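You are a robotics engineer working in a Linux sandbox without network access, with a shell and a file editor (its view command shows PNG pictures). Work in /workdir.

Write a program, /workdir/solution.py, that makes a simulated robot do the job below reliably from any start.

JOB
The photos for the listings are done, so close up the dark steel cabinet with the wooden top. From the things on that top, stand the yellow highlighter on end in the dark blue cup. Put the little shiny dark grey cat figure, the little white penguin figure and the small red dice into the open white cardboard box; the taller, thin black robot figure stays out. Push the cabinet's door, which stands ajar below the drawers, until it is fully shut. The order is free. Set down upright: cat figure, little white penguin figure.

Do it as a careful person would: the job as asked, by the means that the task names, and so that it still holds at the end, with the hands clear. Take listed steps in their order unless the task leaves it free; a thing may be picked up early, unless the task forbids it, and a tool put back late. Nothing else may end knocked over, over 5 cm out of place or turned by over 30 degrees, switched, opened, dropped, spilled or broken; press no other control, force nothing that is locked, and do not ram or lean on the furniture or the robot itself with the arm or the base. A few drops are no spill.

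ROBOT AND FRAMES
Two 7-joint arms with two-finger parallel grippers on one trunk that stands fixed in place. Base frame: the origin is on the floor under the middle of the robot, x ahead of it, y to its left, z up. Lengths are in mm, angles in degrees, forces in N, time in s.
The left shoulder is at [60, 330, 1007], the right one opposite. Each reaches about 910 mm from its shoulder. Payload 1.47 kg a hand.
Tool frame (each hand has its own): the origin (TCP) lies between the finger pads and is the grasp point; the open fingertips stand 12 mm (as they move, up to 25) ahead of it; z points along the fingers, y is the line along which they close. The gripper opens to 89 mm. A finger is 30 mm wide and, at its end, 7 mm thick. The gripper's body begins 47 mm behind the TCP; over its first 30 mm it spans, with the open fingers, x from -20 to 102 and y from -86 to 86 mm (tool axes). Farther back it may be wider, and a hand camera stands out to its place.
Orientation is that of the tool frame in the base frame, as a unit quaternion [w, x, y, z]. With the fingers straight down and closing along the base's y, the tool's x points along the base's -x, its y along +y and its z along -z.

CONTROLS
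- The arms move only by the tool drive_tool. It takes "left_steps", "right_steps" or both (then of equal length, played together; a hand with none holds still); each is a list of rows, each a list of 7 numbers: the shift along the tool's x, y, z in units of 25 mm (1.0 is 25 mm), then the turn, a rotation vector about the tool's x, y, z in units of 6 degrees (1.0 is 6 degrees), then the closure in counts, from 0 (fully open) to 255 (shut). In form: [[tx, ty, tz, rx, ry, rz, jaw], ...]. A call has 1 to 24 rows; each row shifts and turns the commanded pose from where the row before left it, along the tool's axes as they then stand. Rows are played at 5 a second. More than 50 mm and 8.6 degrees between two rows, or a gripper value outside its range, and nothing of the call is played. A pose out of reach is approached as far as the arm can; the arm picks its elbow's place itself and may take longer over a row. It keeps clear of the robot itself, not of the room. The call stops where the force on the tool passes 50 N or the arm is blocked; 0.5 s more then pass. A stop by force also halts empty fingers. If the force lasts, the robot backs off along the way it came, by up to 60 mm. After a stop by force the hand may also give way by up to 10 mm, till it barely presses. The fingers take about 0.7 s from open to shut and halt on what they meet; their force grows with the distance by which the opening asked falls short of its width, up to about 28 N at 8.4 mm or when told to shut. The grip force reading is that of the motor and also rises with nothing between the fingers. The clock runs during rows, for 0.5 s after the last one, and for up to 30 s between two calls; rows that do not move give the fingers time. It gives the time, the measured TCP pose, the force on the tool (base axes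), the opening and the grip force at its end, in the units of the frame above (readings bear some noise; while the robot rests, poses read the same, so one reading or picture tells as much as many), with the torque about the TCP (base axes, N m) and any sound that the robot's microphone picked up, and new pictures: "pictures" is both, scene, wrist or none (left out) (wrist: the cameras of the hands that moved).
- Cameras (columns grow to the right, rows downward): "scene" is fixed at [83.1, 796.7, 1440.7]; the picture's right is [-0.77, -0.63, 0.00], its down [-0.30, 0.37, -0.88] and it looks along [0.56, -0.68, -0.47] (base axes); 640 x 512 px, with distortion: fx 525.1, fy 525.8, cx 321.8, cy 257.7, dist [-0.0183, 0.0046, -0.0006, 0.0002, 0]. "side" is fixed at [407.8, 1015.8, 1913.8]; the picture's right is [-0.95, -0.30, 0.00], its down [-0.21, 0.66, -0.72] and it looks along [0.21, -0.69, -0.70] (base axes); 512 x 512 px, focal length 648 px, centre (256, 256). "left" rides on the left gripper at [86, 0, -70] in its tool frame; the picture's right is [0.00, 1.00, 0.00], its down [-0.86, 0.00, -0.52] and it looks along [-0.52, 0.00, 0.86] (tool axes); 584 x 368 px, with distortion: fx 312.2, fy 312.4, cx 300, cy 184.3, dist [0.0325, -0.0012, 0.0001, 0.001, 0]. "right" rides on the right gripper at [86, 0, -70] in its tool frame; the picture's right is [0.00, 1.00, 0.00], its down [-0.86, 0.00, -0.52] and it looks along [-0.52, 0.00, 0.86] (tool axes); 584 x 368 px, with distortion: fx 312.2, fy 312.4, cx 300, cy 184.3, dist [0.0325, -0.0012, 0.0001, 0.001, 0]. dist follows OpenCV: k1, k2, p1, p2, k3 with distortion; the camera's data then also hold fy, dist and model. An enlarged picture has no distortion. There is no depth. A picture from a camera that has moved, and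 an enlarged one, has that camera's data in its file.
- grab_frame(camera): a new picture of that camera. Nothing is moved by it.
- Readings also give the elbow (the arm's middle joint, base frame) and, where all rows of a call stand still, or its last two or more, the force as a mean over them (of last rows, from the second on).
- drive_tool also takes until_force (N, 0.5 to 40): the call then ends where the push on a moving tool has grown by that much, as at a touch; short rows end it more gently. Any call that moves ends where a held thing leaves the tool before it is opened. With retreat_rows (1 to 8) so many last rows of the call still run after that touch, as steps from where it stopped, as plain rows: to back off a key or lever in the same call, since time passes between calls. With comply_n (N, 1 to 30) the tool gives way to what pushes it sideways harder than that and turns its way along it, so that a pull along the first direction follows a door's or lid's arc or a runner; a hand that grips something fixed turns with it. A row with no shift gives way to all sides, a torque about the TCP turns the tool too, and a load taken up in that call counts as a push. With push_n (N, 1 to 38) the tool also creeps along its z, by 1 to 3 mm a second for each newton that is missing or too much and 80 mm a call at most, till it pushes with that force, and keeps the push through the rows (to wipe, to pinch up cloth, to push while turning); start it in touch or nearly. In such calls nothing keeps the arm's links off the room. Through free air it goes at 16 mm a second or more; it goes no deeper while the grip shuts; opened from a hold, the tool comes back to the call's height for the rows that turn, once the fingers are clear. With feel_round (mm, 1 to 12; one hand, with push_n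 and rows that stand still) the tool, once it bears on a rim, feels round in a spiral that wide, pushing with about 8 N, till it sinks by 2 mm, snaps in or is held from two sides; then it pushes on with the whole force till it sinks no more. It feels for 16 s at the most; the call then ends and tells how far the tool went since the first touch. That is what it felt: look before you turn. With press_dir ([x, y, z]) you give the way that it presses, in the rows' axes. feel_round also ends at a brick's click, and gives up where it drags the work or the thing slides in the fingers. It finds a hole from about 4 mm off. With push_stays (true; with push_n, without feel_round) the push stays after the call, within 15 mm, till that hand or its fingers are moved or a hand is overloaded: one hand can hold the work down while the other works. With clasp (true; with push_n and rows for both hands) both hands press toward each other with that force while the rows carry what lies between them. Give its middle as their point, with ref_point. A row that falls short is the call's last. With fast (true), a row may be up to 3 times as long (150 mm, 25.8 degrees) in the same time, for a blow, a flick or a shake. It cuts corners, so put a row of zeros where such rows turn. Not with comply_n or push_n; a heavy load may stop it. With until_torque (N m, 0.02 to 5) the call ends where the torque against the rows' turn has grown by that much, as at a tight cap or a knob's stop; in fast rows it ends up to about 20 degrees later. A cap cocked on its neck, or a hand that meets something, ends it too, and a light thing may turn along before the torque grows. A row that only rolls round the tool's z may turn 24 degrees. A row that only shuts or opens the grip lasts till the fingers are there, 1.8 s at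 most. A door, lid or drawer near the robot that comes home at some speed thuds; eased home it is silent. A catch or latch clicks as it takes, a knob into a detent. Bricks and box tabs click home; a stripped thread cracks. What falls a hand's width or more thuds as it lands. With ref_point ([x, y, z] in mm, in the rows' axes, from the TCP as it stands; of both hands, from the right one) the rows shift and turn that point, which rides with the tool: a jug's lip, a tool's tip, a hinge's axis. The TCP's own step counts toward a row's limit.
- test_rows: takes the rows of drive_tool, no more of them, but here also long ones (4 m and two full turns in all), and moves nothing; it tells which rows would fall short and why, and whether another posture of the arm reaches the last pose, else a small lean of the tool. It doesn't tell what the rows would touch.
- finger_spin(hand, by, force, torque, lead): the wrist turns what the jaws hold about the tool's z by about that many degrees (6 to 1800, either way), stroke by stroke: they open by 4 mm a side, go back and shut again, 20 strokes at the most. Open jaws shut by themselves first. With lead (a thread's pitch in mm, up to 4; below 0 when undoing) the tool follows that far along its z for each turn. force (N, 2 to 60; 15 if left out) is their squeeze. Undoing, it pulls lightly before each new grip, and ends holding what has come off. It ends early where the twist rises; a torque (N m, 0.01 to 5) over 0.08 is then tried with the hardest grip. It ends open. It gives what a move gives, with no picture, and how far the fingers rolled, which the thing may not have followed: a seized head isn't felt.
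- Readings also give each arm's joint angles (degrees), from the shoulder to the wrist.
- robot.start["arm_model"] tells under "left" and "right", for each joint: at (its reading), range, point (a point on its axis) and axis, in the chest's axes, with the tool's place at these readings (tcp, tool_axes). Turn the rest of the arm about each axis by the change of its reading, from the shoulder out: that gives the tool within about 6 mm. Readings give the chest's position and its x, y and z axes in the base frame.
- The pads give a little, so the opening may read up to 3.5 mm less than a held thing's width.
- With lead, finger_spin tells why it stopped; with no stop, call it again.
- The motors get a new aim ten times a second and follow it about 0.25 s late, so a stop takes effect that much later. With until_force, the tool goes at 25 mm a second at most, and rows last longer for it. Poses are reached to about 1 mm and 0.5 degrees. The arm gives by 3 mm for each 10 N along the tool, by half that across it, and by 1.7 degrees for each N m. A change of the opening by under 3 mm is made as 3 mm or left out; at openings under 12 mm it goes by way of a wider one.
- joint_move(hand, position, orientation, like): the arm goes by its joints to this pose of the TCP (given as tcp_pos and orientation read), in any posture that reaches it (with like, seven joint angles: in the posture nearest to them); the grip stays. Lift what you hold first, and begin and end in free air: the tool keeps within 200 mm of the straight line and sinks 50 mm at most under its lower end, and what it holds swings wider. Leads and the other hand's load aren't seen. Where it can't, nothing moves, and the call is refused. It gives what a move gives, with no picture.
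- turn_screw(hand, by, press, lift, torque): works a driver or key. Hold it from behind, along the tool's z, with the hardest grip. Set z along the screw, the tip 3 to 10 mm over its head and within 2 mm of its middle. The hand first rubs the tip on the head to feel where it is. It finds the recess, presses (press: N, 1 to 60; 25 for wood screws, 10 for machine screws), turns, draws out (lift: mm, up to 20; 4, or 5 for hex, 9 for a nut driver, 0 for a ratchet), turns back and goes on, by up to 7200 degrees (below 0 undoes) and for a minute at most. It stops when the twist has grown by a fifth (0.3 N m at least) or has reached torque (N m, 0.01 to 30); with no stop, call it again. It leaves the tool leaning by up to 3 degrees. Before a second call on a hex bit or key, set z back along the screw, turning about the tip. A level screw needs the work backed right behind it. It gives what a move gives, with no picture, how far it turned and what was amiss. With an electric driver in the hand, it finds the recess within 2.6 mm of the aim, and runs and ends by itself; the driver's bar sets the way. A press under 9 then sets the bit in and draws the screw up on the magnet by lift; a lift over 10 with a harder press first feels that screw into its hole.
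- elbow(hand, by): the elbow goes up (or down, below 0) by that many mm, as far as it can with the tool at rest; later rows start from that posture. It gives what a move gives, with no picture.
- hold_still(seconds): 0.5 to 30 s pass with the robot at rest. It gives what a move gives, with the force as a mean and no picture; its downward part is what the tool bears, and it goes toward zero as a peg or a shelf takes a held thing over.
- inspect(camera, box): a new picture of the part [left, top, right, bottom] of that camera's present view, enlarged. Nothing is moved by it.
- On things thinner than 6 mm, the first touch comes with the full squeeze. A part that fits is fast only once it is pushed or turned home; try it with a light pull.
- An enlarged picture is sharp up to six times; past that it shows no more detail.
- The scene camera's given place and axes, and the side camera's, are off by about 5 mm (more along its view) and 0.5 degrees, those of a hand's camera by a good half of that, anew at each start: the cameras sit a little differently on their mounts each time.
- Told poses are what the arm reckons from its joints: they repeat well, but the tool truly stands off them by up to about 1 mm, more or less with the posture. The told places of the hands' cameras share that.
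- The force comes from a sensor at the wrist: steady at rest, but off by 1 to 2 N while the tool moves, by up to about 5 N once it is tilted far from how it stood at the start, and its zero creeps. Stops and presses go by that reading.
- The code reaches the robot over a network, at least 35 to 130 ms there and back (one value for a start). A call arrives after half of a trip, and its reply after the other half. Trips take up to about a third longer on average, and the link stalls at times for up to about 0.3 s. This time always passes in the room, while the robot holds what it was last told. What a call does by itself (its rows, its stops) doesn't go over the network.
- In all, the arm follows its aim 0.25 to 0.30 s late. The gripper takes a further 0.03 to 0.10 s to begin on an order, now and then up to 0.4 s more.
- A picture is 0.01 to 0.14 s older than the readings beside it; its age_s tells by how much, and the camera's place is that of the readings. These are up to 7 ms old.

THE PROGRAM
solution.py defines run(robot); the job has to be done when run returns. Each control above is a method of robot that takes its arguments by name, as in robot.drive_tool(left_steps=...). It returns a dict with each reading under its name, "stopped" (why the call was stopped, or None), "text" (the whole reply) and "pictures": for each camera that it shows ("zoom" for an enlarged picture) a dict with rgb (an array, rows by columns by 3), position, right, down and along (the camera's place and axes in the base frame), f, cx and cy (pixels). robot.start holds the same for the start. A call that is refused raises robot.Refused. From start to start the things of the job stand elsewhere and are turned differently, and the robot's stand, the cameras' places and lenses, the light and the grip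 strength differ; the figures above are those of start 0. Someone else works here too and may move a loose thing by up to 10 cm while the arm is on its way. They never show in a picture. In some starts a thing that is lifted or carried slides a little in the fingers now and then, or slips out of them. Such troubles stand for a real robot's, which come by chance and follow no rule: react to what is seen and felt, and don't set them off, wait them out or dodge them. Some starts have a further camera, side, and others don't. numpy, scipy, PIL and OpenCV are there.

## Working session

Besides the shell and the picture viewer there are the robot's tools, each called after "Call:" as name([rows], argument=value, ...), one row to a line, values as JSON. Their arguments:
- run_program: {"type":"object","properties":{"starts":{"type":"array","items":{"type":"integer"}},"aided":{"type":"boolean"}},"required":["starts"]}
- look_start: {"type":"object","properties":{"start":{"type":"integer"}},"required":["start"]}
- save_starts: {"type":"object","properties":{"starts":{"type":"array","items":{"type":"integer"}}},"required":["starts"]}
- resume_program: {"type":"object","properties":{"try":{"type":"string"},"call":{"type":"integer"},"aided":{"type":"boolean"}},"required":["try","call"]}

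Start 0 reads:
clock: 0.0
left_tcp_pos: [302.2, 107.2, 1279.2]
left_orientation: [-0.001, 0.0, 1.0, 0.0]
left_wrist_force: [0.0, 0.0, 0.0]
left_torque: [0.0, 0.0, 0.0]
left_gripper_width: 88.9
left_grip_force: 0.2
left_joint angles: [42.2, -13.8, 0.2, 77.4, 0.1, 116.5, -137.5]
left_elbow: [46.1, 343.0, 1304.0]
right_tcp_pos: [287.0, -143.4, 1287.1]
right_orientation: [0.0, 0.001, 1.0, 0.001]
right_wrist_force: [0.0, 0.0, 0.0]
right_torque: [0.0, 0.0, 0.0]
right_gripper_width: 88.9
right_grip_force: 0.1
right_joint angles: [49.5, -19.1, -6.4, 80.2, -2.4, 118.7, -137.6]
right_elbow: [33.9, -369.2, 1301.0]
chest position: [0.1, -0.0, 1007.1]
chest axes: [[1.0, -0.0004, 0.0], [0.0004, 1.0, 0.0], [0.0, 0.0, 1.0]]
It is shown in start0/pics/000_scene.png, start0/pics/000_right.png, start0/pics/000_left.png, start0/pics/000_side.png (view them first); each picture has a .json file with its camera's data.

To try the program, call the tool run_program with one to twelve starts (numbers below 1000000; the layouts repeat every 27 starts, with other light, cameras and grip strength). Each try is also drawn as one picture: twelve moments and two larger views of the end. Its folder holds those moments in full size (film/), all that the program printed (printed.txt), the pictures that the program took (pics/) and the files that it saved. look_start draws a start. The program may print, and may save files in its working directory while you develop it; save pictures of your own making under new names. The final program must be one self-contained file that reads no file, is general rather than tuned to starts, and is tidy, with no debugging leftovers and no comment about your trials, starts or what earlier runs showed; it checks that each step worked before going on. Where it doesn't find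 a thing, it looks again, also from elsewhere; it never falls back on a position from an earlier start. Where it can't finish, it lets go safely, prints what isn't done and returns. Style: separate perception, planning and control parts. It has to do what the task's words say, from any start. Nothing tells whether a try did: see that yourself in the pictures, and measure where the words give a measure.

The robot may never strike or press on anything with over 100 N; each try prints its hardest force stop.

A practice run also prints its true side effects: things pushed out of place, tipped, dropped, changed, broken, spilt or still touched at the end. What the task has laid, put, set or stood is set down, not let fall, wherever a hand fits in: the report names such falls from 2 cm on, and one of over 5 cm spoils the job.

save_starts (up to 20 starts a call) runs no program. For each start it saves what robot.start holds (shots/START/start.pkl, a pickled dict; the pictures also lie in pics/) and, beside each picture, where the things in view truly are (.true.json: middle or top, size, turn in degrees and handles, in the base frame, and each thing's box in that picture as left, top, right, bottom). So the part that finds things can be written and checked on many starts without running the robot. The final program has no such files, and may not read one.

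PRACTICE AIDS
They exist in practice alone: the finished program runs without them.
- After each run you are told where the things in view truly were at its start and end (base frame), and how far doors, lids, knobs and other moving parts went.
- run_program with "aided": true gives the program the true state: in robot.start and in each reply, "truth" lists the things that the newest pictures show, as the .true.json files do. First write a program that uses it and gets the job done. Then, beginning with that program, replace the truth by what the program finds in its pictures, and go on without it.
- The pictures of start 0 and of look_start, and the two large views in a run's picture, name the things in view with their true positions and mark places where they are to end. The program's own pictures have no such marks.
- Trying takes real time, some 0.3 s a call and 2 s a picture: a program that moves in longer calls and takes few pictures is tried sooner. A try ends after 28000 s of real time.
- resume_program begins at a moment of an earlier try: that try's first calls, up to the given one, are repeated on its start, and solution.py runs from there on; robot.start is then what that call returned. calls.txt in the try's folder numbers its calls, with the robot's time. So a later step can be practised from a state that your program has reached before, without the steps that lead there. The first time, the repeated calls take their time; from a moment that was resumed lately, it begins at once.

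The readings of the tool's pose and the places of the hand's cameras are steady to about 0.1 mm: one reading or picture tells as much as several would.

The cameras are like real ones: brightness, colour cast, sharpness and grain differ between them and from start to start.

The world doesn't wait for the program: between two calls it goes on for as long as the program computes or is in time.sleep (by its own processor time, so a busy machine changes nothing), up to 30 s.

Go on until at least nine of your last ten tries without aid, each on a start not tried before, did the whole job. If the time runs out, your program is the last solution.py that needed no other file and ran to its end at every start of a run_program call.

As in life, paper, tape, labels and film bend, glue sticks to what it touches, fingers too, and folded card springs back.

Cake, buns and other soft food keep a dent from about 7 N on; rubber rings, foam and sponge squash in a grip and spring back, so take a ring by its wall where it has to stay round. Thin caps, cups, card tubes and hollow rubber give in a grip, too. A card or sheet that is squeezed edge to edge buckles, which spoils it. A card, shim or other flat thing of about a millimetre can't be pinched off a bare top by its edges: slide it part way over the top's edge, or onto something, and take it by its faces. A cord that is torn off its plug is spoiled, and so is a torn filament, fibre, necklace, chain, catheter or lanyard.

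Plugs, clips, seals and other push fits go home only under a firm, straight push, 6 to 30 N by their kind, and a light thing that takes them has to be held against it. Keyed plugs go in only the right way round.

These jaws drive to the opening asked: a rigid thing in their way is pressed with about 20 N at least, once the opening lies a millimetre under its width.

```bash
cd /workdir; ls -laR . | head -50; cat start0/pics/*.json; nproc; free -g; python3 -c "import cv2, numpy, scipy; print(cv2.__version__, numpy.__version__, scipy.__version__)"; pip list 2>/dev/null
```

```text
.:
total 16
drwxr-xr-x  4 agent agent 4096 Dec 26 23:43 .
drwxr-xr-x 22 root  root  4096 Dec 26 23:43 ..
drwxr-xr-x  2 agent agent 4096 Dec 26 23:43 pics
drwxr-xr-x  3 agent agent 4096 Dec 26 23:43 start0

./pics:
total 8
drwxr-xr-x 2 agent agent 4096 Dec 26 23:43 .
drwxr-xr-x 4 agent agent 4096 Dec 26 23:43 ..

./start0:
total 12
drwxr-xr-x 3 agent agent 4096 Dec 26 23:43 .
drwxr-xr-x 4 agent agent 4096 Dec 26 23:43 ..
drwxr-xr-x 2 agent agent 4096 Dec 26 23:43 pics

./start0/pics:
total 1440
drwxr-xr-x 2 agent agent   4096 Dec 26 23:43 .
drwxr-xr-x 3 agent agent   4096 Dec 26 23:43 ..
-rw-r--r-- 1 agent agent    269 Jan  1  1970 000_left.json
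-rw-r--r-- 1 agent agent 271782 Jan  1  1970 000_left.png
-rw-r--r-- 1 agent agent    272 Jan  1  1970 000_right.json
-rw-r--r-- 1 agent agent 293469 Jan  1  1970 000_right.png
-rw-r--r-- 1 agent agent    273 Jan  1  1970 000_scene.json
-rw-r--r-- 1 agent agent 476088 Jan  1  1970 000_scene.png
-rw-r--r-- 1 agent agent    197 Jan  1  1970 000_side.json
-rw-r--r-- 1 agent agent 399065 Jan  1  1970 000_side.png
{"position": [216.3, 107.5, 1349.4], "right": [0.001, 1.0, -0.0006], "down": [0.8556, -0.0006, 0.5176], "along": [0.5176, -0.001, -0.8556], "f": 312.2, "cx": 300.0, "cy": 184.3, "fy": 312.4, "dist": [0.0325, -0.0012, 0.0001, 0.001, 0], "model": "radial", "age_s": 0.04}{"position": [201.1, -142.7, 1356.9], "right": [0.0025, 1.0, 0.0004], "down": [0.8547, -0.0023, 0.5191], "along": [0.5191, -0.0009, -0.8547], "f": 312.2, "cx": 300.0, "cy": 184.3, "fy": 312.4, "dist": [0.0325, -0.0012, 0.0001, 0.001, 0], "model": "radial", "age_s": 0.029}{"position": [83.1, 796.7, 1440.7], "right": [-0.7742, -0.6329, 0.0], "down": [-0.2992, 0.366, -0.8812], "along": [0.5578, -0.6822, -0.4727], "f": 525.1, "cx": 321.8, "cy": 257.7, "fy": 525.8, "dist": [-0.0183, 0.0046, -0.0006, 0.0002, 0], "model": "radial", "age_s": 0.03}{"position": [407.8, 1015.8, 1913.8], "right": [-0.9543, -0.2988, 0.0], "down": [-0.2079, 0.6641, -0.7181], "along": [0.2146, -0.6853, -0.6959], "f": 648.4, "cx": 256.0, "cy": 256.0, "age_s": 0.04}2
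               total        used        free      shared  buff/cache   available
Mem:               3           0           3           0           0           3
Swap:              0           0           0
4.12.0 2.3.5 1.16.1
```

View /workdir/start0/pics/000_scene.png

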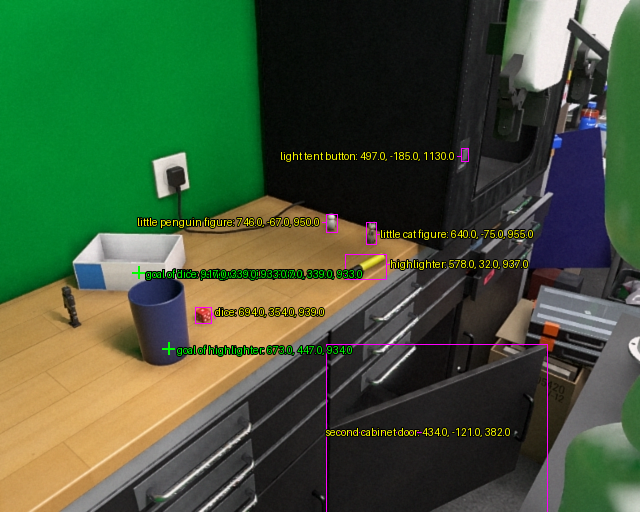

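View /workdir/start0/pics/000_right.png

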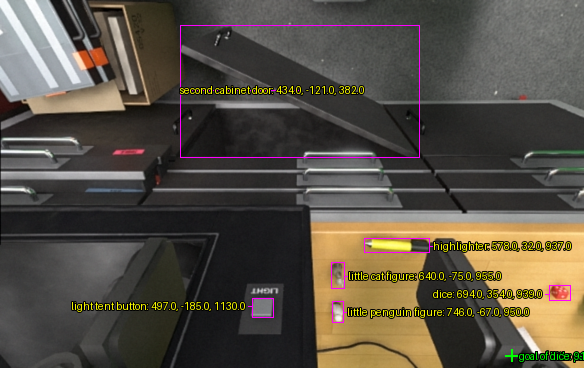

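View /workdir/start0/pics/000_left.png

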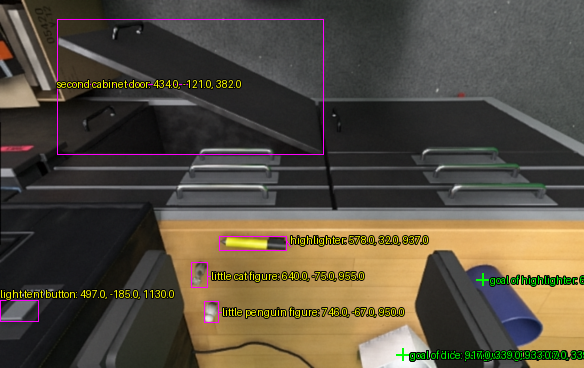

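View /workdir/start0/pics/000_side.png

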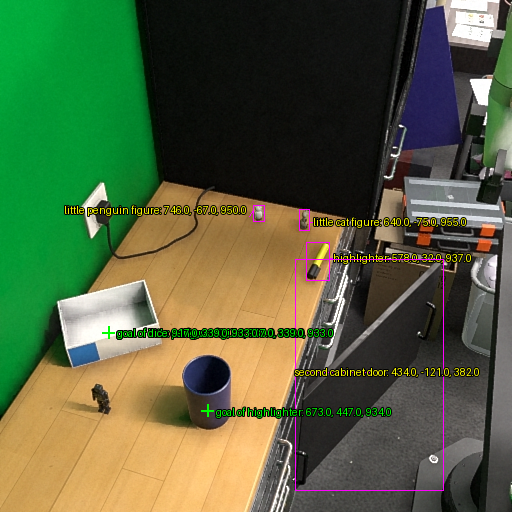

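Call:
save_starts(starts=[0,1,2,3,4,5,6,7,8,9,10,11,12,13,14,15,16,17,18,19])

```text
shots/0: start.pkl, pics/000_scene.true.json, pics/000_right.true.json, pics/000_left.true.json, pics/000_side.true.json
shots/1: start.pkl, pics/000_scene.true.json, pics/000_right.true.json, pics/000_left.true.json, pics/000_side.true.json
shots/2: start.pkl, pics/000_scene.true.json, pics/000_right.true.json, pics/000_left.true.json, pics/000_side.true.json
shots/3: start.pkl, pics/000_scene.true.json, pics/000_right.true.json, pics/000_left.true.json, pics/000_side.true.json
shots/4: start.pkl, pics/000_scene.true.json, pics/000_right.true.json, pics/000_left.true.json, pics/000_side.true.json
shots/5: start.pkl, pics/000_scene.true.json, pics/000_right.true.json, pics/000_left.true.json, pics/000_side.true.json
shots/6: start.pkl, pics/000_scene.true.json, pics/000_right.true.json, pics/000_left.true.json, pics/000_side.true.json
shots/7: start.pkl, pics/000_scene.true.json, pics/000_right.true.json, pics/000_left.true.json, pics/000_side.true.json
shots/8: start.pkl, pics/000_scene.true.json, pics/000_right.true.json, pics/000_left.true.json, pics/000_side.true.json
shots/9: start.pkl, pics/000_scene.true.json, pics/000_right.true.json, pics/000_left.true.json, pics/000_side.true.json
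shots/10: start.pkl, pics/000_scene.true.json, pics/000_right.true.json, pics/000_left.true.json, pics/000_side.true.json
shots/11: start.pkl, pics/000_scene.true.json, pics/000_right.true.json, pics/000_left.true.json, pics/000_side.true.json
shots/12: start.pkl, pics/000_scene.true.json, pics/000_right.true.json, pics/000_left.true.json, pics/000_side.true.json
shots/13: start.pkl, pics/000_scene.true.json, pics/000_right.true.json, pics/000_left.true.json, pics/000_side.true.json
shots/14: start.pkl, pics/000_scene.true.json, pics/000_right.true.json, pics/000_left.true.json, pics/000_side.true.json
shots/15: start.pkl, pics/000_scene.true.json, pics/000_right.true.json, pics/000_left.true.json, pics/000_side.true.json
shots/16: start.pkl, pics/000_scene.true.json, pics/000_right.true.json, pics/000_left.true.json, pics/000_side.true.json
shots/17: start.pkl, pics/000_scene.true.json, pics/000_right.true.json, pics/000_left.true.json, pics/000_side.true.json
shots/18: start.pkl, pics/000_scene.true.json, pics/000_right.true.json, pics/000_left.true.json, pics/000_side.true.json
shots/19: start.pkl, pics/000_scene.true.json, pics/000_right.true.json, pics/000_left.true.json, pics/000_side.true.json
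```

Call:
save_starts(starts=[20,21,22,23,24,25,26,27,28,29,30,31,32,33,34,35,36,37,38,39])

```text
shots/20: start.pkl, pics/000_scene.true.json, pics/000_right.true.json, pics/000_left.true.json, pics/000_side.true.json
shots/21: start.pkl, pics/000_scene.true.json, pics/000_right.true.json, pics/000_left.true.json, pics/000_side.true.json
shots/22: start.pkl, pics/000_scene.true.json, pics/000_right.true.json, pics/000_left.true.json, pics/000_side.true.json
shots/23: start.pkl, pics/000_scene.true.json, pics/000_right.true.json, pics/000_left.true.json, pics/000_side.true.json
shots/24: start.pkl, pics/000_scene.true.json, pics/000_right.true.json, pics/000_left.true.json, pics/000_side.true.json
shots/25: start.pkl, pics/000_scene.true.json, pics/000_right.true.json, pics/000_left.true.json, pics/000_side.true.json
shots/26: start.pkl, pics/000_scene.true.json, pics/000_right.true.json, pics/000_left.true.json, pics/000_side.true.json
shots/27: start.pkl, pics/000_scene.true.json, pics/000_right.true.json, pics/000_left.true.json, pics/000_side.true.json
shots/28: start.pkl, pics/000_scene.true.json, pics/000_right.true.json, pics/000_left.true.json, pics/000_side.true.json
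shots/29: start.pkl, pics/000_scene.true.json, pics/000_right.true.json, pics/000_left.true.json, pics/000_side.true.json
shots/30: start.pkl, pics/000_scene.true.json, pics/000_right.true.json, pics/000_left.true.json, pics/000_side.true.json
shots/31: start.pkl, pics/000_scene.true.json, pics/000_right.true.json, pics/000_left.true.json, pics/000_side.true.json
shots/32: start.pkl, pics/000_scene.true.json, pics/000_right.true.json, pics/000_left.true.json, pics/000_side.true.json
shots/33: start.pkl, pics/000_scene.true.json, pics/000_right.true.json, pics/000_left.true.json, pics/000_side.true.json
shots/34: start.pkl, pics/000_scene.true.json, pics/000_right.true.json, pics/000_left.true.json, pics/000_side.true.json
shots/35: start.pkl, pics/000_scene.true.json, pics/000_right.true.json, pics/000_left.true.json, pics/000_side.true.json
shots/36: start.pkl, pics/000_scene.true.json, pics/000_right.true.json, pics/000_left.true.json, pics/000_side.true.json
shots/37: start.pkl, pics/000_scene.true.json, pics/000_right.true.json, pics/000_left.true.json, pics/000_side.true.json
shots/38: start.pkl, pics/000_scene.true.json, pics/000_right.true.json, pics/000_left.true.json, pics/000_side.true.json
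shots/39: start.pkl, pics/000_scene.true.json, pics/000_right.true.json, pics/000_left.true.json, pics/000_side.true.json
```

```bash
cd /workdir; ls shots/0 shots/0/pics; cat shots/0/pics/000_scene.true.json; echo; cat shots/0/pics/000_left.true.json; echo; python3 -c "
import pickle,pprint
d=pickle.load(open('shots/0/start.pkl','rb'))
for k,v in d.items():
    if k=='pictures':
        for c,p in v.items(): print(c,{a:(b if a!='rgb' else b.shape) for a,b in p.items()})
    else: print(k, ':', v)
"
```

```text
shots/0:
pics
start.pkl

shots/0/pics:
000_left.json
000_left.png
000_left.true.json
000_right.json
000_right.png
000_right.true.json
000_scene.json
000_scene.png
000_scene.true.json
000_side.json
000_side.png
000_side.true.json
{"time_s": 0.0, "things": [{"name": "highlighter", "centre": [578.0, 32.0, 937.0], "size": [99.0, 22.0, 16.0], "yaw": 84.0, "tilt": 14, "foot_top_z": [927.0, 948.0], "box": [345, 254, 386, 279]}, {"name": "pen cup", "top": [673.0, 447.0, 934.0], "size": [50.0, 50.0], "yaw": 20.0}, {"name": "little cat figure", "centre": [640.0, -75.0, 955.0], "size": [23.0, 20.0, 50.0], "yaw": -118.0, "tilt": 0, "foot_top_z": [930.0, 980.0], "box": [366, 222, 376, 244]}, {"name": "open white box", "top": [917.0, 339.0, 933.0], "size": [140.0, 90.0], "yaw": -143.0}, {"name": "little penguin figure", "centre": [746.0, -67.0, 950.0], "size": [25.0, 17.0, 39.0], "yaw": 51.0, "tilt": 0, "foot_top_z": [930.0, 969.0], "box": [326, 214, 337, 232]}, {"name": "dice", "centre": [694.0, 354.0, 939.0], "size": [19.0, 19.0, 19.0], "yaw": 93.0, "tilt": 0, "foot_top_z": [930.0, 949.0], "box": [195, 307, 211, 323]}, {"name": "second cabinet door", "centre": [434.0, -121.0, 382.0], "handles": [[285.0, -348.0, 395.0]], "moves": "turns", "axis": [0.0, 0.0, -1.0], "pivot": [559.0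, 170.0, 0.0], "now": 25.0, "shut_open": [0.0, 110.0], "box": [326, 344, 547, 518]}, {"name": "light tent button", "centre": [497.0, -185.0, 1130.0], "handles": [[495.0, -185.0, 1130.0]], "moves": "slides", "axis": [1.0, 0.0, 0.0], "now": -0.0, "shut_open": [0.0, 2.0], "box": [461, 148, 468, 161]}]}
{"time_s": 0.0, "things": [{"name": "highlighter", "centre": [578.0, 32.0, 937.0], "size": [99.0, 22.0, 16.0], "yaw": 84.0, "tilt": 14, "foot_top_z": [927.0, 948.0], "box": [219, 236, 286, 250]}, {"name": "pen cup", "top": [673.0, 447.0, 934.0], "size": [50.0, 50.0], "yaw": 20.0}, {"name": "little cat figure", "centre": [640.0, -75.0, 955.0], "size": [23.0, 20.0, 50.0], "yaw": -118.0, "tilt": 0, "foot_top_z": [930.0, 980.0], "box": [191, 262, 207, 287]}, {"name": "open white box", "top": [917.0, 339.0, 933.0], "size": [140.0, 90.0], "yaw": -143.0}, {"name": "little penguin figure", "centre": [746.0, -67.0, 950.0], "size": [25.0, 17.0, 39.0], "yaw": 51.0, "tilt": 0, "foot_top_z": [930.0, 969.0], "box": [204, 301, 218, 322]}, {"name": "dice", "centre": [694.0, 354.0, 939.0], "size": [19.0, 19.0, 19.0], "yaw": 93.0, "tilt": 0, "foot_top_z": [930.0, 949.0]}, {"name": "second cabinet door", "centre": [434.0, -121.0, 382.0], "handles": [[285.0, -348.0, 395.0]], "moves": "turns", "axis": [0.0, 0.0, -1.0], "pivot": [559.0, 170.0, 0.0], "now": 25.0, "shut_open": [0.0, 110.0], "box": [57, 19, 323, 154]}, {"name": "light tent button", "centre": [497.0, -185.0, 1130.0], "handles": [[495.0, -185.0, 1130.0]], "moves": "slides", "axis": [1.0, 0.0, 0.0], "now": -0.0, "shut_open": [0.0, 2.0], "box": [0, 300, 38, 321]}]}
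stopped : None
text : clock: 0.0
left_tcp_pos: [302.2, 107.2, 1279.2]
left_orientation: [-0.001, 0.0, 1.0, 0.0]
left_wrist_force: [0.0, 0.0, 0.0]
left_torque: [0.0, 0.0, 0.0]
left_gripper_width: 88.9
left_grip_force: 0.2
left_joint angles: [42.2, -13.8, 0.2, 77.4, 0.1, 116.5, -137.5]
left_elbow: [46.1, 343.0, 1304.0]
right_tcp_pos: [287.0, -143.4, 1287.1]
right_orientation: [0.0, 0.001, 1.0, 0.001]
right_wrist_force: [0.0, 0.0, 0.0]
right_torque: [0.0, 0.0, 0.0]
right_gripper_width: 88.9
right_grip_force: 0.1
right_joint angles: [49.5, -19.1, -6.4, 80.2, -2.4, 118.7, -137.6]
right_elbow: [33.9, -369.2, 1301.0]
chest position: [0.1, -0.0, 1007.1]
chest axes: [[1.0, -0.0004, 0.0], [0.0004, 1.0, 0.0], [0.0, 0.0, 1.0]]
clock : 0.0
left_tcp_pos : [302.2, 107.2, 1279.2]
left_orientation : [-0.001, 0.0, 1.0, 0.0]
left_wrist_force : [0.0, 0.0, 0.0]
left_torque : [0.0, 0.0, 0.0]
left_gripper_width : 88.9
left_grip_force : 0.2
left_joint angles : [42.2, -13.8, 0.2, 77.4, 0.1, 116.5, -137.5]
left_elbow : [46.1, 343.0, 1304.0]
right_tcp_pos : [287.0, -143.4, 1287.1]
right_orientation : [0.0, 0.001, 1.0, 0.001]
right_wrist_force : [0.0, 0.0, 0.0]
right_torque : [0.0, 0.0, 0.0]
right_gripper_width : 88.9
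right_grip_force : 0.1
right_joint angles : [49.5, -19.1, -6.4, 80.2, -2.4, 118.7, -137.6]
right_elbow : [33.9, -369.2, 1301.0]
chest position : [0.1, -0.0, 1007.1]
chest axes : [[1.0, -0.0004, 0.0], [0.0004, 1.0, 0.0], [0.0, 0.0, 1.0]]
scene {'position': array([  83.1,  796.7, 1440.7]), 'right': array([-0.7742, -0.6329,  0.    ]), 'down': array([-0.2992,  0.366 , -0.8812]), 'along': array([ 0.5578, -0.6822, -0.4727]), 'f': 525.1, 'cx': 321.8, 'cy': 257.7, 'fy': 525.8, 'dist': array([-0.0183,  0.0046, -0.0006,  0.0002,  0.    ]), 'model': 'radial', 'age_s': 0.03, 'rgb': (512, 640, 3)}
right {'position': array([ 201.1, -142.7, 1356.9]), 'right': array([2.5e-03, 1.0e+00, 4.0e-04]), 'down': array([ 0.8547, -0.0023,  0.5191]), 'along': array([ 0.5191, -0.0009, -0.8547]), 'f': 312.2, 'cx': 300.0, 'cy': 184.3, 'fy': 312.4, 'dist': array([ 0.0325, -0.0012,  0.0001,  0.001 ,  0.    ]), 'model': 'radial', 'age_s': 0.029, 'rgb': (368, 584, 3)}
left {'position': array([ 216.3,  107.5, 1349.4]), 'right': array([ 1.e-03,  1.e+00, -6.e-04]), 'down': array([ 8.556e-01, -6.000e-04,  5.176e-01]), 'along': array([ 0.5176, -0.001 , -0.8556]), 'f': 312.2, 'cx': 300.0, 'cy': 184.3, 'fy': 312.4, 'dist': array([ 0.0325, -0.0012,  0.0001,  0.001 ,  0.    ]), 'model': 'radial', 'age_s': 0.04, 'rgb': (368, 584, 3)}
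side {'position': array([ 407.8, 1015.8, 1913.8]), 'right': array([-0.9543, -0.2988,  0.    ]), 'down': array([-0.2079,  0.6641, -0.7181]), 'along': array([ 0.2146, -0.6853, -0.6959]), 'f': 648.4, 'cx': 256.0, 'cy': 256.0, 'age_s': 0.04, 'rgb': (512, 512, 3)}
arm_model : {'left': {'at': [42.2, -13.83, 0.25, 77.37, 0.12, 116.5, -137.53], 'range': [[-175.0, 175.0], [-116.0, 118.0], [-175.0, 175.0], [-3.0, 181.0], [-175.0, 175.0], [-95.0, 178.0], [-175.0, 175.0]], 'point': [[60.0, 330.0, 0.0], [60.0, 330.0, 0.0], [8.1, 377.1, 284.5], [45.7, 342.6, 297.1], [246.3, 158.9, 519.1], [246.3, 158.9, 519.1], [302.3, 107.5, 422.0]], 'axis': [[0.0, 0.0, -1.0], [0.6717, 0.7408, 0.0], [0.1771, -0.1606, -0.971], [0.6748, 0.738, 0.001], [-0.6603, 0.6045, -0.4457], [0.6755, 0.7373, -0.0009], [0.001, 0.0002, 1.0]], 'slides': [False, False, False, False, False, False, False], 'tcp': [302.1, 107.5, 272.2], 'tool_axes': [[-1.0, 0.0004, 0.001], [0.0004, 1.0, -0.0002], [-0.001, -0.0002, -1.0]]}, 'right': {'at': [49.52, -19.14, -6.4, 80.23, -2.37, 118.71, -137.55], 'range': [[-175.0, 175.0], [-116.0, 118.0], [-175.0, 175.0], [-3.0, 181.0], [-175.0, 175.0], [-95.0, 178.0], [-175.0, 175.0]], 'point': [[60.0, -330.0, 0.0], [60.0, -330.0, 0.0], [-2.4, -403.1, 276.8], [34.1, -369.4, 293.9], [230.7, -194.8, 526.6], [230.7, -194.8, 526.6], [286.9, -143.5, 429.7]], 'axis': [[0.0, 0.0, 1.0], [-0.7606, 0.6492, 0.0], [-0.2129, -0.2494, 0.9447], [-0.6875, 0.7253, 0.0366], [0.6481, 0.5901, 0.4814], [-0.6734, 0.7393, 0.0004], [0.0006, 0.001, -1.0]], 'slides': [False, False, False, False, False, False, False], 'tcp': [287.0, -143.3, 279.9], 'tool_axes': [[-1.0, 0.0021, -0.0006], [0.0021, 1.0, 0.001], [0.0006, 0.001, -1.0]]}}
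```

```bash
cd /workdir; cat > tab.py <<'E'
import json,glob,pickle
for s in range(40):
    th={}
    for f in glob.glob(f'shots/{s}/pics/*.true.json'):
        for t in json.load(open(f))['things']: th[t['name']]=t
    d=pickle.load(open(f'shots/{s}/start.pkl','rb'))
    print('==',s, list(d['pictures']), d['left_tcp_pos'], d['right_tcp_pos'], d['chest position'], d['pictures']['scene']['position'])
    for n,t in th.items():
        print('   ',n[:14].ljust(14),t.get('centre',t.get('top')),t.get('size',''),t.get('yaw',''),t.get('tilt',''),t.get('pivot',''),t.get('now',''),t.get('handles',''))
E
python3 tab.py | head -260
```

```text
== 0 ['scene', 'right', 'left', 'side'] [302.2, 107.2, 1279.2] [287.0, -143.4, 1287.1] [0.1, -0.0, 1007.1] [  83.1  796.7 1440.7]
    highlighter    [578.0, 32.0, 937.0] [99.0, 22.0, 16.0] 84.0 14   
    pen cup        [673.0, 447.0, 934.0] [50.0, 50.0] 20.0    
    little cat fig [640.0, -75.0, 955.0] [23.0, 20.0, 50.0] -118.0 0   
    open white box [917.0, 339.0, 933.0] [140.0, 90.0] -143.0    
    little penguin [746.0, -67.0, 950.0] [25.0, 17.0, 39.0] 51.0 0   
    dice           [694.0, 354.0, 939.0] [19.0, 19.0, 19.0] 93.0 0   
    second cabinet [434.0, -121.0, 382.0]    [559.0, 170.0, 0.0] 25.0 [[285.0, -348.0, 395.0]]
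    light tent but [497.0, -185.0, 1130.0]     -0.0 [[495.0, -185.0, 1130.0]]
== 1 ['scene', 'right', 'left', 'side'] [313.1, 68.9, 1239.1] [343.9, -187.2, 1217.5] [-0.1, -0.0, 1007.0] [ 417.6 1016.4 1701.2]
    highlighter    [686.0, -37.0, 937.0] [99.0, 22.0, 16.0] -141.0 14   
    pen cup        [595.0, 149.0, 934.0] [50.0, 50.0] -107.0    
    little cat fig [598.0, 12.0, 955.0] [23.0, 20.0, 50.0] -135.0 0   
    open white box [944.0, 197.0, 933.0] [140.0, 90.0] -180.0    
    little penguin [727.0, -168.0, 950.0] [25.0, 17.0, 39.0] -8.0 0   
    dice           [717.0, 155.0, 939.0] [19.0, 19.0, 19.0] -79.0 0   
    second cabinet [434.0, -221.0, 382.0]    [559.0, 70.0, 0.0] 25.0 [[285.0, -448.0, 395.0]]
    light tent but [497.0, -285.0, 1130.0]     -0.0 [[495.0, -285.0, 1130.0]]
    brush cup      [595.0, 149.0, 985.0] [80.0, 78.0, 110.0] -107.0 0   
    turntable butt [560.0, -465.0, 988.0]     -0.0 [[558.0, -465.0, 988.0]]
== 2 ['scene', 'right', 'left', 'side'] [186.4, 710.3, 1225.1] [318.7, 31.4, 1181.1] [0.0, -0.1, 1006.9] [-207.   956.2 1552.7]
    highlighter    [345.0, 637.0, 937.0] [99.0, 22.0, 16.0] 169.0 14   
    pen cup        [159.0, 675.0, 934.0] [50.0, 50.0] -171.0    
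    little cat fig [546.0, 473.0, 955.0] [23.0, 20.0, 50.0] 74.0 0   
    open white box [399.0, 817.0, 933.0] [140.0, 90.0] 99.0    
    little penguin [440.0, 646.0, 950.0] [25.0, 17.0, 39.0] -79.0 0   
    dice           [278.0, 590.0, 939.0] [19.0, 19.0, 19.0] -70.0 0   
    second cabinet [357.0, 186.0, 382.0]    [240.0, 480.0, 0.0] 25.0 [[413.0, -79.0, 395.0]]
    light tent but [447.0, 186.0, 1130.0]     -0.0 [[446.0, 184.0, 1130.0]]
    brush cup      [159.0, 675.0, 985.0] [80.0, 78.0, 110.0] -171.0 0   
    little robot f [211.0, 920.0, 968.0] [34.0, 14.0, 75.0] -135.0 0   
    turntable butt [619.0, 103.0, 988.0]     -0.0 [[618.0, 102.0, 988.0]]
    open box       [399.0, 817.0, 960.0] [170.0, 120.0, 60.0] 99.0 0   
    turntable plat [686.0, 170.0, 1020.0]    [686.0, 170.0, 1018.0] -0.0 
    light tent plu [578.0, 791.0, 1060.0] [36.0, 40.0, 43.0] -45.0 90   
    third cabinet  [119.0, 817.0, 813.0]     0.0 [[-8.0, 690.0, 828.0]]
    photo turntabl [686.0, 170.0, 975.0] [190.0, 185.0, 75.0] -45.0 0   
== 3 ['scene', 'right', 'left', 'side'] [262.1, 381.4, 1272.3] [319.4, 21.9, 1180.4] [-0.2, -0.1, 1006.9] [-122.2  832.9 1661.6]
    highlighter    [477.0, 639.0, 937.0] [99.0, 22.0, 16.0] 37.0 14   
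    little cat fig [619.0, 612.0, 955.0] [23.0, 20.0, 50.0] 48.0 0   
    open white box [389.0, 760.0, 933.0] [140.0, 90.0] 53.0    
    little penguin [558.0, 550.0, 950.0] [25.0, 17.0, 39.0] -87.0 0   
    dice           [348.0, 584.0, 939.0] [19.0, 19.0, 19.0] 32.0 0   
    second cabinet [392.0, 292.0, 382.0]    [275.0, 586.0, 0.0] 25.0 [[448.0, 27.0, 395.0]]
    light tent but [483.0, 292.0, 1130.0]     -0.0 [[481.0, 290.0, 1130.0]]
    turntable butt [654.0, 209.0, 988.0]     -0.0 [[653.0, 208.0, 988.0]]
== 4 ['scene', 'right', 'left', 'side'] [378.7, 100.1, 1214.0] [289.4, -137.3, 1295.8] [0.0, 0.0, 1007.1] [ 130.4  683.3 1432.5]
    highlighter    [643.0, -29.0, 937.0] [99.0, 22.0, 16.0] -165.0 14   
    pen cup        [847.0, 296.0, 934.0] [50.0, 50.0] -103.0    
    little cat fig [724.0, -124.0, 955.0] [23.0, 20.0, 50.0] 22.0 0   
    open white box [812.0, 109.0, 933.0] [140.0, 90.0] 169.0    
    little penguin [616.0, -128.0, 950.0] [25.0, 17.0, 39.0] -11.0 0   
    dice           [682.0, 294.0, 939.0] [19.0, 19.0, 19.0] 170.0 0   
    second cabinet [484.0, -171.0, 382.0]    [609.0, 120.0, 0.0] 25.0 [[335.0, -398.0, 395.0]]
    light tent but [547.0, -235.0, 1130.0]     -0.0 [[545.0, -235.0, 1130.0]]
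== 5 ['scene', 'right', 'left', 'side'] [265.4, 288.1, 1309.9] [327.0, -329.9, 1229.6] [0.1, 0.0, 1006.9] [-260.6 1199.1 1459.3]
    highlighter    [406.0, 635.0, 937.0] [99.0, 22.0, 16.0] 30.0 14   
    pen cup        [267.0, 703.0, 934.0] [50.0, 50.0] 25.0    
    little cat fig [499.0, 682.0, 955.0] [23.0, 20.0, 50.0] -40.0 0   
    open white box [316.0, 883.0, 933.0] [140.0, 90.0] 111.0    
    little penguin [415.0, 436.0, 950.0] [25.0, 17.0, 39.0] 89.0 0   
    dice           [371.0, 726.0, 939.0] [19.0, 19.0, 19.0] 111.0 0   
    second cabinet [357.0, 257.0, 382.0]    [240.0, 551.0, 0.0] 25.0 [[413.0, -9.0, 395.0]]
    light tent but [448.0, 257.0, 1130.0]     -0.0 [[446.0, 255.0, 1130.0]]
== 6 ['scene', 'right', 'left', 'side'] [320.2, 0.5, 1225.5] [293.4, -358.3, 1288.3] [0.1, 0.0, 1006.8] [ 234.4  517.1 1546.3]
    highlighter    [583.0, -244.0, 937.0] [99.0, 22.0, 16.0] -86.0 14   
    pen cup        [850.0, -77.0, 934.0] [50.0, 50.0] -158.0    
    little cat fig [754.0, -365.0, 955.0] [23.0, 20.0, 50.0] 47.0 0   
    open white box [804.0, 89.0, 933.0] [140.0, 90.0] 86.0    
    little penguin [647.0, -284.0, 950.0] [25.0, 17.0, 39.0] -132.0 0   
    dice           [712.0, -92.0, 939.0] [19.0, 19.0, 19.0] -55.0 0   
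    second cabinet [434.0, -421.0, 382.0]    [559.0, -130.0, 0.0] 25.0 [[285.0, -648.0, 395.0]]
    light tent but [497.0, -485.0, 1130.0]     -0.0 [[495.0, -485.0, 1130.0]]
== 7 ['scene', 'right', 'left', 'side'] [312.8, 69.9, 1271.6] [341.3, -192.0, 1264.2] [-0.1, 0.1, 1007.1] [ 348.   450.3 1742.7]
    highlighter    [647.0, -155.0, 937.0] [99.0, 22.0, 16.0] 1.0 14   
    pen cup        [665.0, 218.0, 934.0] [50.0, 50.0] -76.0    
    little cat fig [702.0, -5.0, 955.0] [23.0, 20.0, 50.0] -137.0 0   
    open white box [902.0, 187.0, 933.0] [140.0, 90.0] 115.0    
    little penguin [769.0, -167.0, 950.0] [25.0, 17.0, 39.0] -99.0 0   
    dice           [766.0, 174.0, 939.0] [19.0, 19.0, 19.0] -56.0 0   
    second cabinet [434.0, -221.0, 382.0]    [559.0, 70.0, 0.0] 25.0 [[285.0, -448.0, 395.0]]
    light tent but [497.0, -285.0, 1130.0]     -0.0 [[495.0, -285.0, 1130.0]]
    turntable butt [560.0, -465.0, 988.0]     -0.0 [[558.0, -465.0, 988.0]]
== 8 ['scene', 'right', 'left', 'side'] [531.2, 56.7, 1181.0] [270.0, -283.5, 1260.4] [-0.0, -0.0, 1007.0] [ 384.6  971.3 1698.2]
    highlighter    [552.0, -250.0, 937.0] [99.0, 22.0, 16.0] -49.0 14   
    pen cup        [636.0, 187.0, 934.0] [50.0, 50.0] 128.0    
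    little cat fig [656.0, -150.0, 955.0] [23.0, 20.0, 50.0] -174.0 0   
    open white box [849.0, 5.0, 933.0] [140.0, 90.0] 146.0    
    little penguin [651.0, -322.0, 950.0] [25.0, 17.0, 39.0] 151.0 0   
    dice           [535.0, 81.0, 939.0] [19.0, 19.0, 19.0] 103.0 0   
    second cabinet [384.0, -371.0, 382.0]    [509.0, -80.0, 0.0] 25.0 [[235.0, -598.0, 395.0]]
    brush cup      [636.0, 187.0, 985.0] [80.0, 78.0, 110.0] 128.0 0   
    little robot f [800.0, 250.0, 968.0] [34.0, 14.0, 75.0] 180.0 0   
    open box       [849.0, 5.0, 960.0] [170.0, 120.0, 60.0] 146.0 0   
    third cabinet  [663.0, 243.0, 813.0]     0.0 [[482.0, 243.0, 828.0]]
== 9 ['scene', 'right', 'left', 'side'] [260.6, 382.3, 1219.1] [320.5, 1.2, 1254.8] [-0.0, 0.1, 1007.1] [-245.8  630.7 1618.8]
    highlighter    [467.0, 491.0, 937.0] [99.0, 22.0, 16.0] -152.0 14   
    pen cup        [333.0, 798.0, 934.0] [50.0, 50.0] 125.0    
    little cat fig [593.0, 507.0, 955.0] [23.0, 20.0, 50.0] -6.0 0   
    open white box [419.0, 643.0, 933.0] [140.0, 90.0] -160.0    
    little penguin [275.0, 546.0, 950.0] [25.0, 17.0, 39.0] 66.0 0   
    dice           [315.0, 705.0, 939.0] [19.0, 19.0, 19.0] -19.0 0   
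    second cabinet [393.0, 222.0, 382.0]    [275.0, 515.0, 0.0] 25.0 [[448.0, -44.0, 395.0]]
    light tent but [483.0, 221.0, 1130.0]     -0.0 [[481.0, 220.0, 1130.0]]
    open box       [419.0, 643.0, 960.0] [170.0, 120.0, 60.0] -160.0 0   
    turntable butt [654.0, 138.0, 988.0]     -0.0 [[653.0, 137.0, 988.0]]
== 10 ['scene', 'right', 'left', 'side'] [318.7, 32.3, 1214.0] [324.1, -219.9, 1269.5] [-0.1, 0.3, 1006.9] [ 239.   589.6 1441.5]
    highlighter    [581.0, -75.0, 937.0] [99.0, 22.0, 16.0] 72.0 14   
    pen cup        [604.0, 71.0, 934.0] [50.0, 50.0] 88.0    
    little cat fig [724.0, -48.0, 955.0] [23.0, 20.0, 50.0] -137.0 0   
    open white box [840.0, 72.0, 933.0] [140.0, 90.0] -28.0    
    little penguin [756.0, -279.0, 950.0] [25.0, 17.0, 39.0] -35.0 0   
    dice           [678.0, 116.0, 939.0] [19.0, 19.0, 19.0] 166.0 0   
    second cabinet [434.0, -321.0, 382.0]    [559.0, -30.0, 0.0] 25.0 [[285.0, -548.0, 395.0]]
    light tent but [497.0, -385.0, 1130.0]     -0.0 [[495.0, -385.0, 1130.0]]
    brush cup      [604.0, 71.0, 985.0] [80.0, 78.0, 110.0] 88.0 0   
== 11 ['scene', 'right', 'left', 'side'] [531.9, 53.3, 1180.5] [313.8, -234.3, 1242.8] [0.2, 0.1, 1007.1] [ 479.9 1074.8 2146.6]
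    highlighter    [627.0, -97.0, 937.0] [99.0, 22.0, 16.0] 11.0 14   
    pen cup        [621.0, 100.0, 934.0] [50.0, 50.0] 74.0    
    little cat fig [629.0, -292.0, 955.0] [23.0, 20.0, 50.0] 180.0 0   
    open white box [815.0, 116.0, 933.0] [140.0, 90.0] 22.0    
    little penguin [723.0, -178.0, 950.0] [25.0, 17.0, 39.0] -141.0 0   
    dice           [827.0, -118.0, 939.0] [19.0, 19.0, 19.0] -5.0 0   
    second cabinet [434.0, -321.0, 382.0]    [559.0, -30.0, 0.0] 25.0 [[285.0, -548.0, 395.0]]
    brush cup      [621.0, 100.0, 985.0] [80.0, 78.0, 110.0] 74.0 0   
    open box       [815.0, 116.0, 960.0] [170.0, 120.0, 60.0] 22.0 0   
== 12 ['scene', 'right', 'left', 'side'] [320.2, 13.1, 1220.0] [300.7, -250.5, 1262.1] [-0.0, -0.2, 1007.1] [  71.9  847.4 1619.7]
    highlighter    [529.0, -134.0, 937.0] [99.0, 22.0, 16.0] -110.0 14   
    pen cup        [657.0, -106.0, 934.0] [50.0, 50.0] 139.0    
    little cat fig [802.0, -308.0, 955.0] [23.0, 20.0, 50.0] 14.0 0   
    little penguin [555.0, -337.0, 950.0] [25.0, 17.0, 39.0] -130.0 0   
    dice           [714.0, 38.0, 939.0] [19.0, 19.0, 19.0] 21.0 0   
    second cabinet [384.0, -371.0, 382.0]    [509.0, -80.0, 0.0] 25.0 [[235.0, -598.0, 395.0]]
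    light tent but [447.0, -435.0, 1130.0]     -0.0 [[445.0, -435.0, 1130.0]]
    brush cup      [657.0, -106.0, 985.0] [80.0, 78.0, 110.0] 139.0 0   
== 13 ['scene', 'right', 'left', 'side'] [399.7, 541.3, 1233.7] [312.6, -235.9, 1252.4] [0.0, -0.0, 1007.0] [ 250.2  412.5 2295.7]
    highlighter    [726.0, -14.0, 937.0] [99.0, 22.0, 16.0] 139.0 14   
    pen cup        [700.0, 242.0, 934.0] [50.0, 50.0] 137.0    
    little cat fig [760.0, -272.0, 955.0] [23.0, 20.0, 50.0] -160.0 0   
    open white box [921.0, 92.0, 933.0] [140.0, 90.0] -4.0    
    little penguin [706.0, -95.0, 950.0] [25.0, 17.0, 39.0] 149.0 0   
    dice           [704.0, 138.0, 939.0] [19.0, 19.0, 19.0] -121.0 0   
    second cabinet [434.0, -321.0, 382.0]    [559.0, -30.0, 0.0] 25.0 [[285.0, -548.0, 395.0]]
    light tent but [497.0, -385.0, 1130.0]     -0.0 [[495.0, -385.0, 1130.0]]
== 14 ['scene', 'right', 'left', 'side'] [346.1, 182.7, 1224.0] [348.9, -178.4, 1243.5] [-0.0, 0.1, 1007.2] [ 188.9  756.  1426.9]
    highlighter    [653.0, 23.0, 937.0] [99.0, 22.0, 16.0] 173.0 14   
    pen cup        [711.0, 342.0, 934.0] [50.0, 50.0] -98.0    
    little cat fig [856.0, -79.0, 955.0] [23.0, 20.0, 50.0] -156.0 0   
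    open white box [908.0, 258.0, 933.0] [140.0, 90.0] 140.0    
    little penguin [720.0, 122.0, 950.0] [25.0, 17.0, 39.0] -115.0 0   
    dice           [861.0, 34.0, 939.0] [19.0, 19.0, 19.0] 87.0 0   
    second cabinet [484.0, -171.0, 382.0]    [609.0, 120.0, 0.0] 25.0 [[335.0, -398.0, 395.0]]
    light tent but [547.0, -235.0, 1130.0]     -0.0 [[545.0, -235.0, 1130.0]]
== 15 ['scene', 'right', 'left', 'side'] [319.8, -19.3, 1227.8] [348.5, -412.8, 1245.0] [-0.2, -0.0, 1007.0] [ 672.3  655.7 1454.6]
    highlighter    [727.0, -379.0, 937.0] [99.0, 22.0, 16.0] 157.0 14   
    little cat fig [767.0, -168.0, 955.0] [23.0, 20.0, 50.0] 114.0 0   
    open white box [786.0, -6.0, 933.0] [140.0, 90.0] 96.0    
    little penguin [774.0, -270.0, 950.0] [25.0, 17.0, 39.0] -70.0 0   
    dice           [820.0, -207.0, 939.0] [19.0, 19.0, 19.0] 2.0 0   
    second cabinet [434.0, -421.0, 382.0]    [559.0, -130.0, 0.0] 25.0 [[285.0, -648.0, 395.0]]
    light tent but [497.0, -485.0, 1130.0]     -0.0 [[495.0, -485.0, 1130.0]]
    turntable butt [560.0, -665.0, 988.0]     -0.0 [[558.0, -665.0, 988.0]]
    brush cup      [636.0, 170.0, 985.0] [80.0, 78.0, 110.0] -169.0 0   
== 16 ['scene', 'right', 'left', 'side'] [347.2, 437.2, 1244.6] [320.3, 8.0, 1181.0] [0.1, -0.1, 1007.1] [-296.6  794.9 1546.9]
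    highlighter    [305.0, 577.0, 937.0] [99.0, 22.0, 16.0] -156.0 14   
    little cat fig [378.0, 545.0, 955.0] [23.0, 20.0, 50.0] -2.0 0   
    open white box [428.0, 835.0, 933.0] [140.0, 90.0] -43.0    
    little penguin [419.0, 577.0, 950.0] [25.0, 17.0, 39.0] 28.0 0   
    dice           [362.0, 769.0, 939.0] [19.0, 19.0, 19.0] -159.0 0   
    second cabinet [393.0, 222.0, 382.0]    [275.0, 515.0, 0.0] 25.0 [[448.0, -44.0, 395.0]]
    light tent but [483.0, 221.0, 1130.0]     -0.0 [[481.0, 220.0, 1130.0]]
    brush cup      [208.0, 666.0, 985.0] [80.0, 78.0, 110.0] 18.0 0   
    turntable butt [654.0, 138.0, 988.0]     -0.0 [[653.0, 137.0, 988.0]]
== 17 ['scene', 'right', 'left', 'side'] [299.6, 113.6, 1277.7] [371.7, -122.0, 1235.3] [-0.1, -0.1, 1007.2] [ 516.5  634.8 1662.4]
    highlighter    [771.0, 41.0, 937.0] [99.0, 22.0, 16.0] -99.0 14   
    pen cup        [654.0, 305.0, 934.0] [50.0, 50.0] 110.0    
    little cat fig [694.0, 104.0, 955.0] [23.0, 20.0, 50.0] -173.0 0   
    open white box [922.0, 257.0, 933.0] [140.0, 90.0] 68.0    
    little penguin [690.0, -96.0, 950.0] [25.0, 17.0, 39.0] 23.0 0   
    dice           [759.0, 236.0, 939.0] [19.0, 19.0, 19.0] -52.0 0   
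    second cabinet [484.0, -171.0, 382.0]    [609.0, 120.0, 0.0] 25.0 [[335.0, -398.0, 395.0]]
    light tent but [547.0, -235.0, 1130.0]     -0.0 [[545.0, -235.0, 1130.0]]
== 18 ['scene', 'right', 'left', 'side'] [308.6, 86.8, 1291.5] [329.8, -210.8, 1215.4] [0.0, 0.1, 1007.1] [ 405.3  748.8 1513.6]
    highlighter    [672.0, 119.0, 937.0] [99.0, 22.0, 16.0] -58.0 14   
    pen cup        [698.0, 312.0, 934.0] [50.0, 50.0] -148.0    
    little cat fig [741.0, -86.0, 955.0] [23.0, 20.0, 50.0] -37.0 0   
    open white box [896.0, 154.0, 933.0] [140.0, 90.0] -87.0    
    little penguin [639.0, -243.0, 950.0] [25.0, 17.0, 39.0] 36.0 0   
    dice           [659.0, 37.0, 939.0] [19.0, 19.0, 19.0] -14.0 0   
    second cabinet [484.0, -271.0, 382.0]    [609.0, 20.0, 0.0] 25.0 [[335.0, -498.0, 395.0]]
    light tent but [547.0, -335.0, 1130.0]     -0.0 [[545.0, -335.0, 1130.0]]
== 19 ['scene', 'right', 'left', 'side'] [301.6, 108.1, 1297.2] [359.5, -154.7, 1223.7] [0.3, 0.2, 1007.0] [ 413.1  803.6 1454.5]
    highlighter    [656.0, -45.0, 937.0] [99.0, 22.0, 16.0] -57.0 14   
    pen cup        [746.0, 78.0, 934.0] [50.0, 50.0] 143.0    
    little cat fig [637.0, -190.0, 955.0] [23.0, 20.0, 50.0] 102.0 0   
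    open white box [928.0, 239.0, 933.0] [140.0, 90.0] 159.0    
    little penguin [718.0, -100.0, 950.0] [25.0, 17.0, 39.0] 67.0 0   
    dice           [647.0, 260.0, 939.0] [19.0, 19.0, 19.0] -170.0 0   
    second cabinet [434.0, -221.0, 382.0]    [559.0, 70.0, 0.0] 25.0 [[285.0, -448.0, 395.0]]
    turntable butt [560.0, -465.0, 988.0]     -0.0 [[558.0, -465.0, 988.0]]
== 20 ['scene', 'right', 'left', 'side'] [337.0, 385.8, 1208.5] [318.3, 39.9, 1180.7] [0.0, 0.2, 1007.2] [-264.3  957.8 1467.7]
    highlighter    [564.0, 571.0, 937.0] [99.0, 22.0, 16.0] 51.0 14   
    pen cup        [258.0, 650.0, 934.0] [50.0, 50.0] 146.0    
    little cat fig [467.0, 479.0, 955.0] [23.0, 20.0, 50.0] -52.0 0   
    open white box [401.0, 830.0, 933.0] [140.0, 90.0] -45.0    
    little penguin [557.0, 454.0, 950.0] [25.0, 17.0, 39.0] 97.0 0   
    dice           [403.0, 683.0, 939.0] [19.0, 19.0, 19.0] -38.0 0   
    second cabinet [392.0, 222.0, 382.0]    [275.0, 516.0, 0.0] 25.0 [[448.0, -44.0, 395.0]]
    brush cup      [258.0, 650.0, 985.0] [80.0, 78.0, 110.0] 146.0 0   
    turntable butt [654.0, 138.0, 988.0]     -0.0 [[653.0, 137.0, 988.0]]
== 21 ['scene', 'right', 'left', 'side'] [385.7, 67.1, 1181.2] [325.5, -216.4, 1211.5] [-0.1, 0.1, 1007.0] [ 496.4  867.6 1815.4]
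    highlighter    [605.0, -81.0, 937.0] [99.0, 22.0, 16.0] 95.0 14   
    pen cup        [651.0, 163.0, 934.0] [50.0, 50.0] -88.0    
    little cat fig [569.0, -279.0, 955.0] [23.0, 20.0, 50.0] 48.0 0   
    open white box [906.0, 88.0, 933.0] [140.0, 90.0] -170.0    
    little penguin [648.0, -179.0, 950.0] [25.0, 17.0, 39.0] 91.0 0   
    dice           [833.0, -98.0, 939.0] [19.0, 19.0, 19.0] -72.0 0   
    second cabinet [434.0, -321.0, 382.0]    [559.0, -30.0, 0.0] 25.0 [[285.0, -548.0, 395.0]]
    light tent but [497.0, -385.0, 1130.0]     -0.0 [[495.0, -385.0, 1130.0]]
    brush cup      [651.0, 163.0, 985.0] [80.0, 78.0, 110.0] -88.0 0   
== 22 ['scene', 'right', 'left', 'side'] [332.6, 207.1, 1267.0] [369.9, -129.5, 1224.4] [-0.1, 0.1, 1007.0] [ 285.2  621.8 1734.2]
    highlighter    [652.0, 41.0, 937.0] [99.0, 22.0, 16.0] -27.0 14   
    pen cup        [685.0, 458.0, 934.0] [50.0, 50.0] -110.0    
    little cat fig [853.0, 7.0, 955.0] [23.0, 20.0, 50.0] 32.0 0   
    open white box [927.0, 295.0, 933.0] [140.0, 90.0] 45.0    
    little penguin [779.0, 142.0, 950.0] [25.0, 17.0, 39.0] 88.0 0   
    dice           [741.0, 337.0, 939.0] [19.0, 19.0, 19.0] -134.0 0   
    second cabinet [434.0, -121.0, 382.0]    [559.0, 170.0, 0.0] 25.0 [[285.0, -348.0, 395.0]]
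    light tent but [497.0, -185.0, 1130.0]     -0.0 [[495.0, -185.0, 1130.0]]
    turntable butt [560.0, -365.0, 988.0]     -0.0 [[558.0, -365.0, 988.0]]
    turntable plat [655.0, -365.0, 1020.0]    [655.0, -365.0, 1018.0] -0.0 
    photo turntabl [655.0, -365.0, 975.0] [190.0, 185.0, 75.0] -90.0 0   
== 23 ['scene', 'right', 'left', 'side'] [321.2, 460.0, 1253.1] [315.6, 54.7, 1221.7] [0.1, -0.1, 1007.0] [-314.9  748.9 1527.9]
    highlighter    [463.0, 502.0, 937.0] [99.0, 22.0, 16.0] 39.0 14   
    little cat fig [450.0, 562.0, 955.0] [23.0, 20.0, 50.0] -36.0 0   
    open white box [318.0, 755.0, 933.0] [140.0, 90.0] -92.0    
    little penguin [384.0, 452.0, 950.0] [25.0, 17.0, 39.0] -106.0 0   
    dice           [353.0, 536.0, 939.0] [19.0, 19.0, 19.0] 171.0 0   
    second cabinet [392.0, 222.0, 382.0]    [275.0, 516.0, 0.0] 25.0 [[448.0, -44.0, 395.0]]
    light tent but [483.0, 221.0, 1130.0]     -0.0 [[481.0, 220.0, 1130.0]]
    brush cup      [173.0, 663.0, 985.0] [80.0, 78.0, 110.0] -120.0 0   
    turntable butt [654.0, 138.0, 988.0]     -0.0 [[653.0, 137.0, 988.0]]
    open box       [318.0, 755.0, 960.0] [170.0, 120.0, 60.0] -92.0 0   
== 24 ['scene', 'right', 'left', 'side'] [298.3, 501.7, 1238.9] [327.1, -214.5, 1240.5] [-0.1, -0.3, 1006.8] [ 498.1  895.6 2051.9]
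    highlighter    [844.0, 66.0, 937.0] [99.0, 22.0, 16.0] -91.0 14   
    pen cup        [747.0, 31.0, 934.0] [50.0, 50.0] 36.0    
    little cat fig [626.0, -105.0, 955.0] [23.0, 20.0, 50.0] 11.0 0   
    open white box [868.0, 244.0, 933.0] [140.0, 90.0] 123.0    
    little penguin [588.0, -141.0, 950.0] [25.0, 17.0, 39.0] 86.0 0   
    dice           [665.0, 189.0, 939.0] [19.0, 19.0, 19.0] -156.0 0   
    second cabinet [434.0, -171.0, 382.0]    [559.0, 120.0, 0.0] 25.0 [[285.0, -398.0, 395.0]]
    light tent but [497.0, -235.0, 1130.0]     -0.0 [[495.0, -235.0, 1130.0]]
    turntable plat [655.0, -415.0, 1020.0]    [655.0, -415.0, 1018.0] -0.0 
== 25 ['scene', 'right', 'left', 'side'] [270.9, 282.4, 1254.2] [320.0, 17.4, 1181.7] [0.1, 0.1, 1006.9] [-321.1  918.  1421.5]
    highlighter    [374.0, 619.0, 937.0] [99.0, 22.0, 16.0] 48.0 14   
    pen cup        [325.0, 898.0, 934.0] [50.0, 50.0] -78.0    
    little cat fig [590.0, 648.0, 955.0] [23.0, 20.0, 50.0] 95.0 0   
    open white box [452.0, 747.0, 933.0] [140.0, 90.0] 127.0    
    little penguin [434.0, 619.0, 950.0] [25.0, 17.0, 39.0] 106.0 0   
    dice           [258.0, 829.0, 939.0] [19.0, 19.0, 19.0] -129.0 0   
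```

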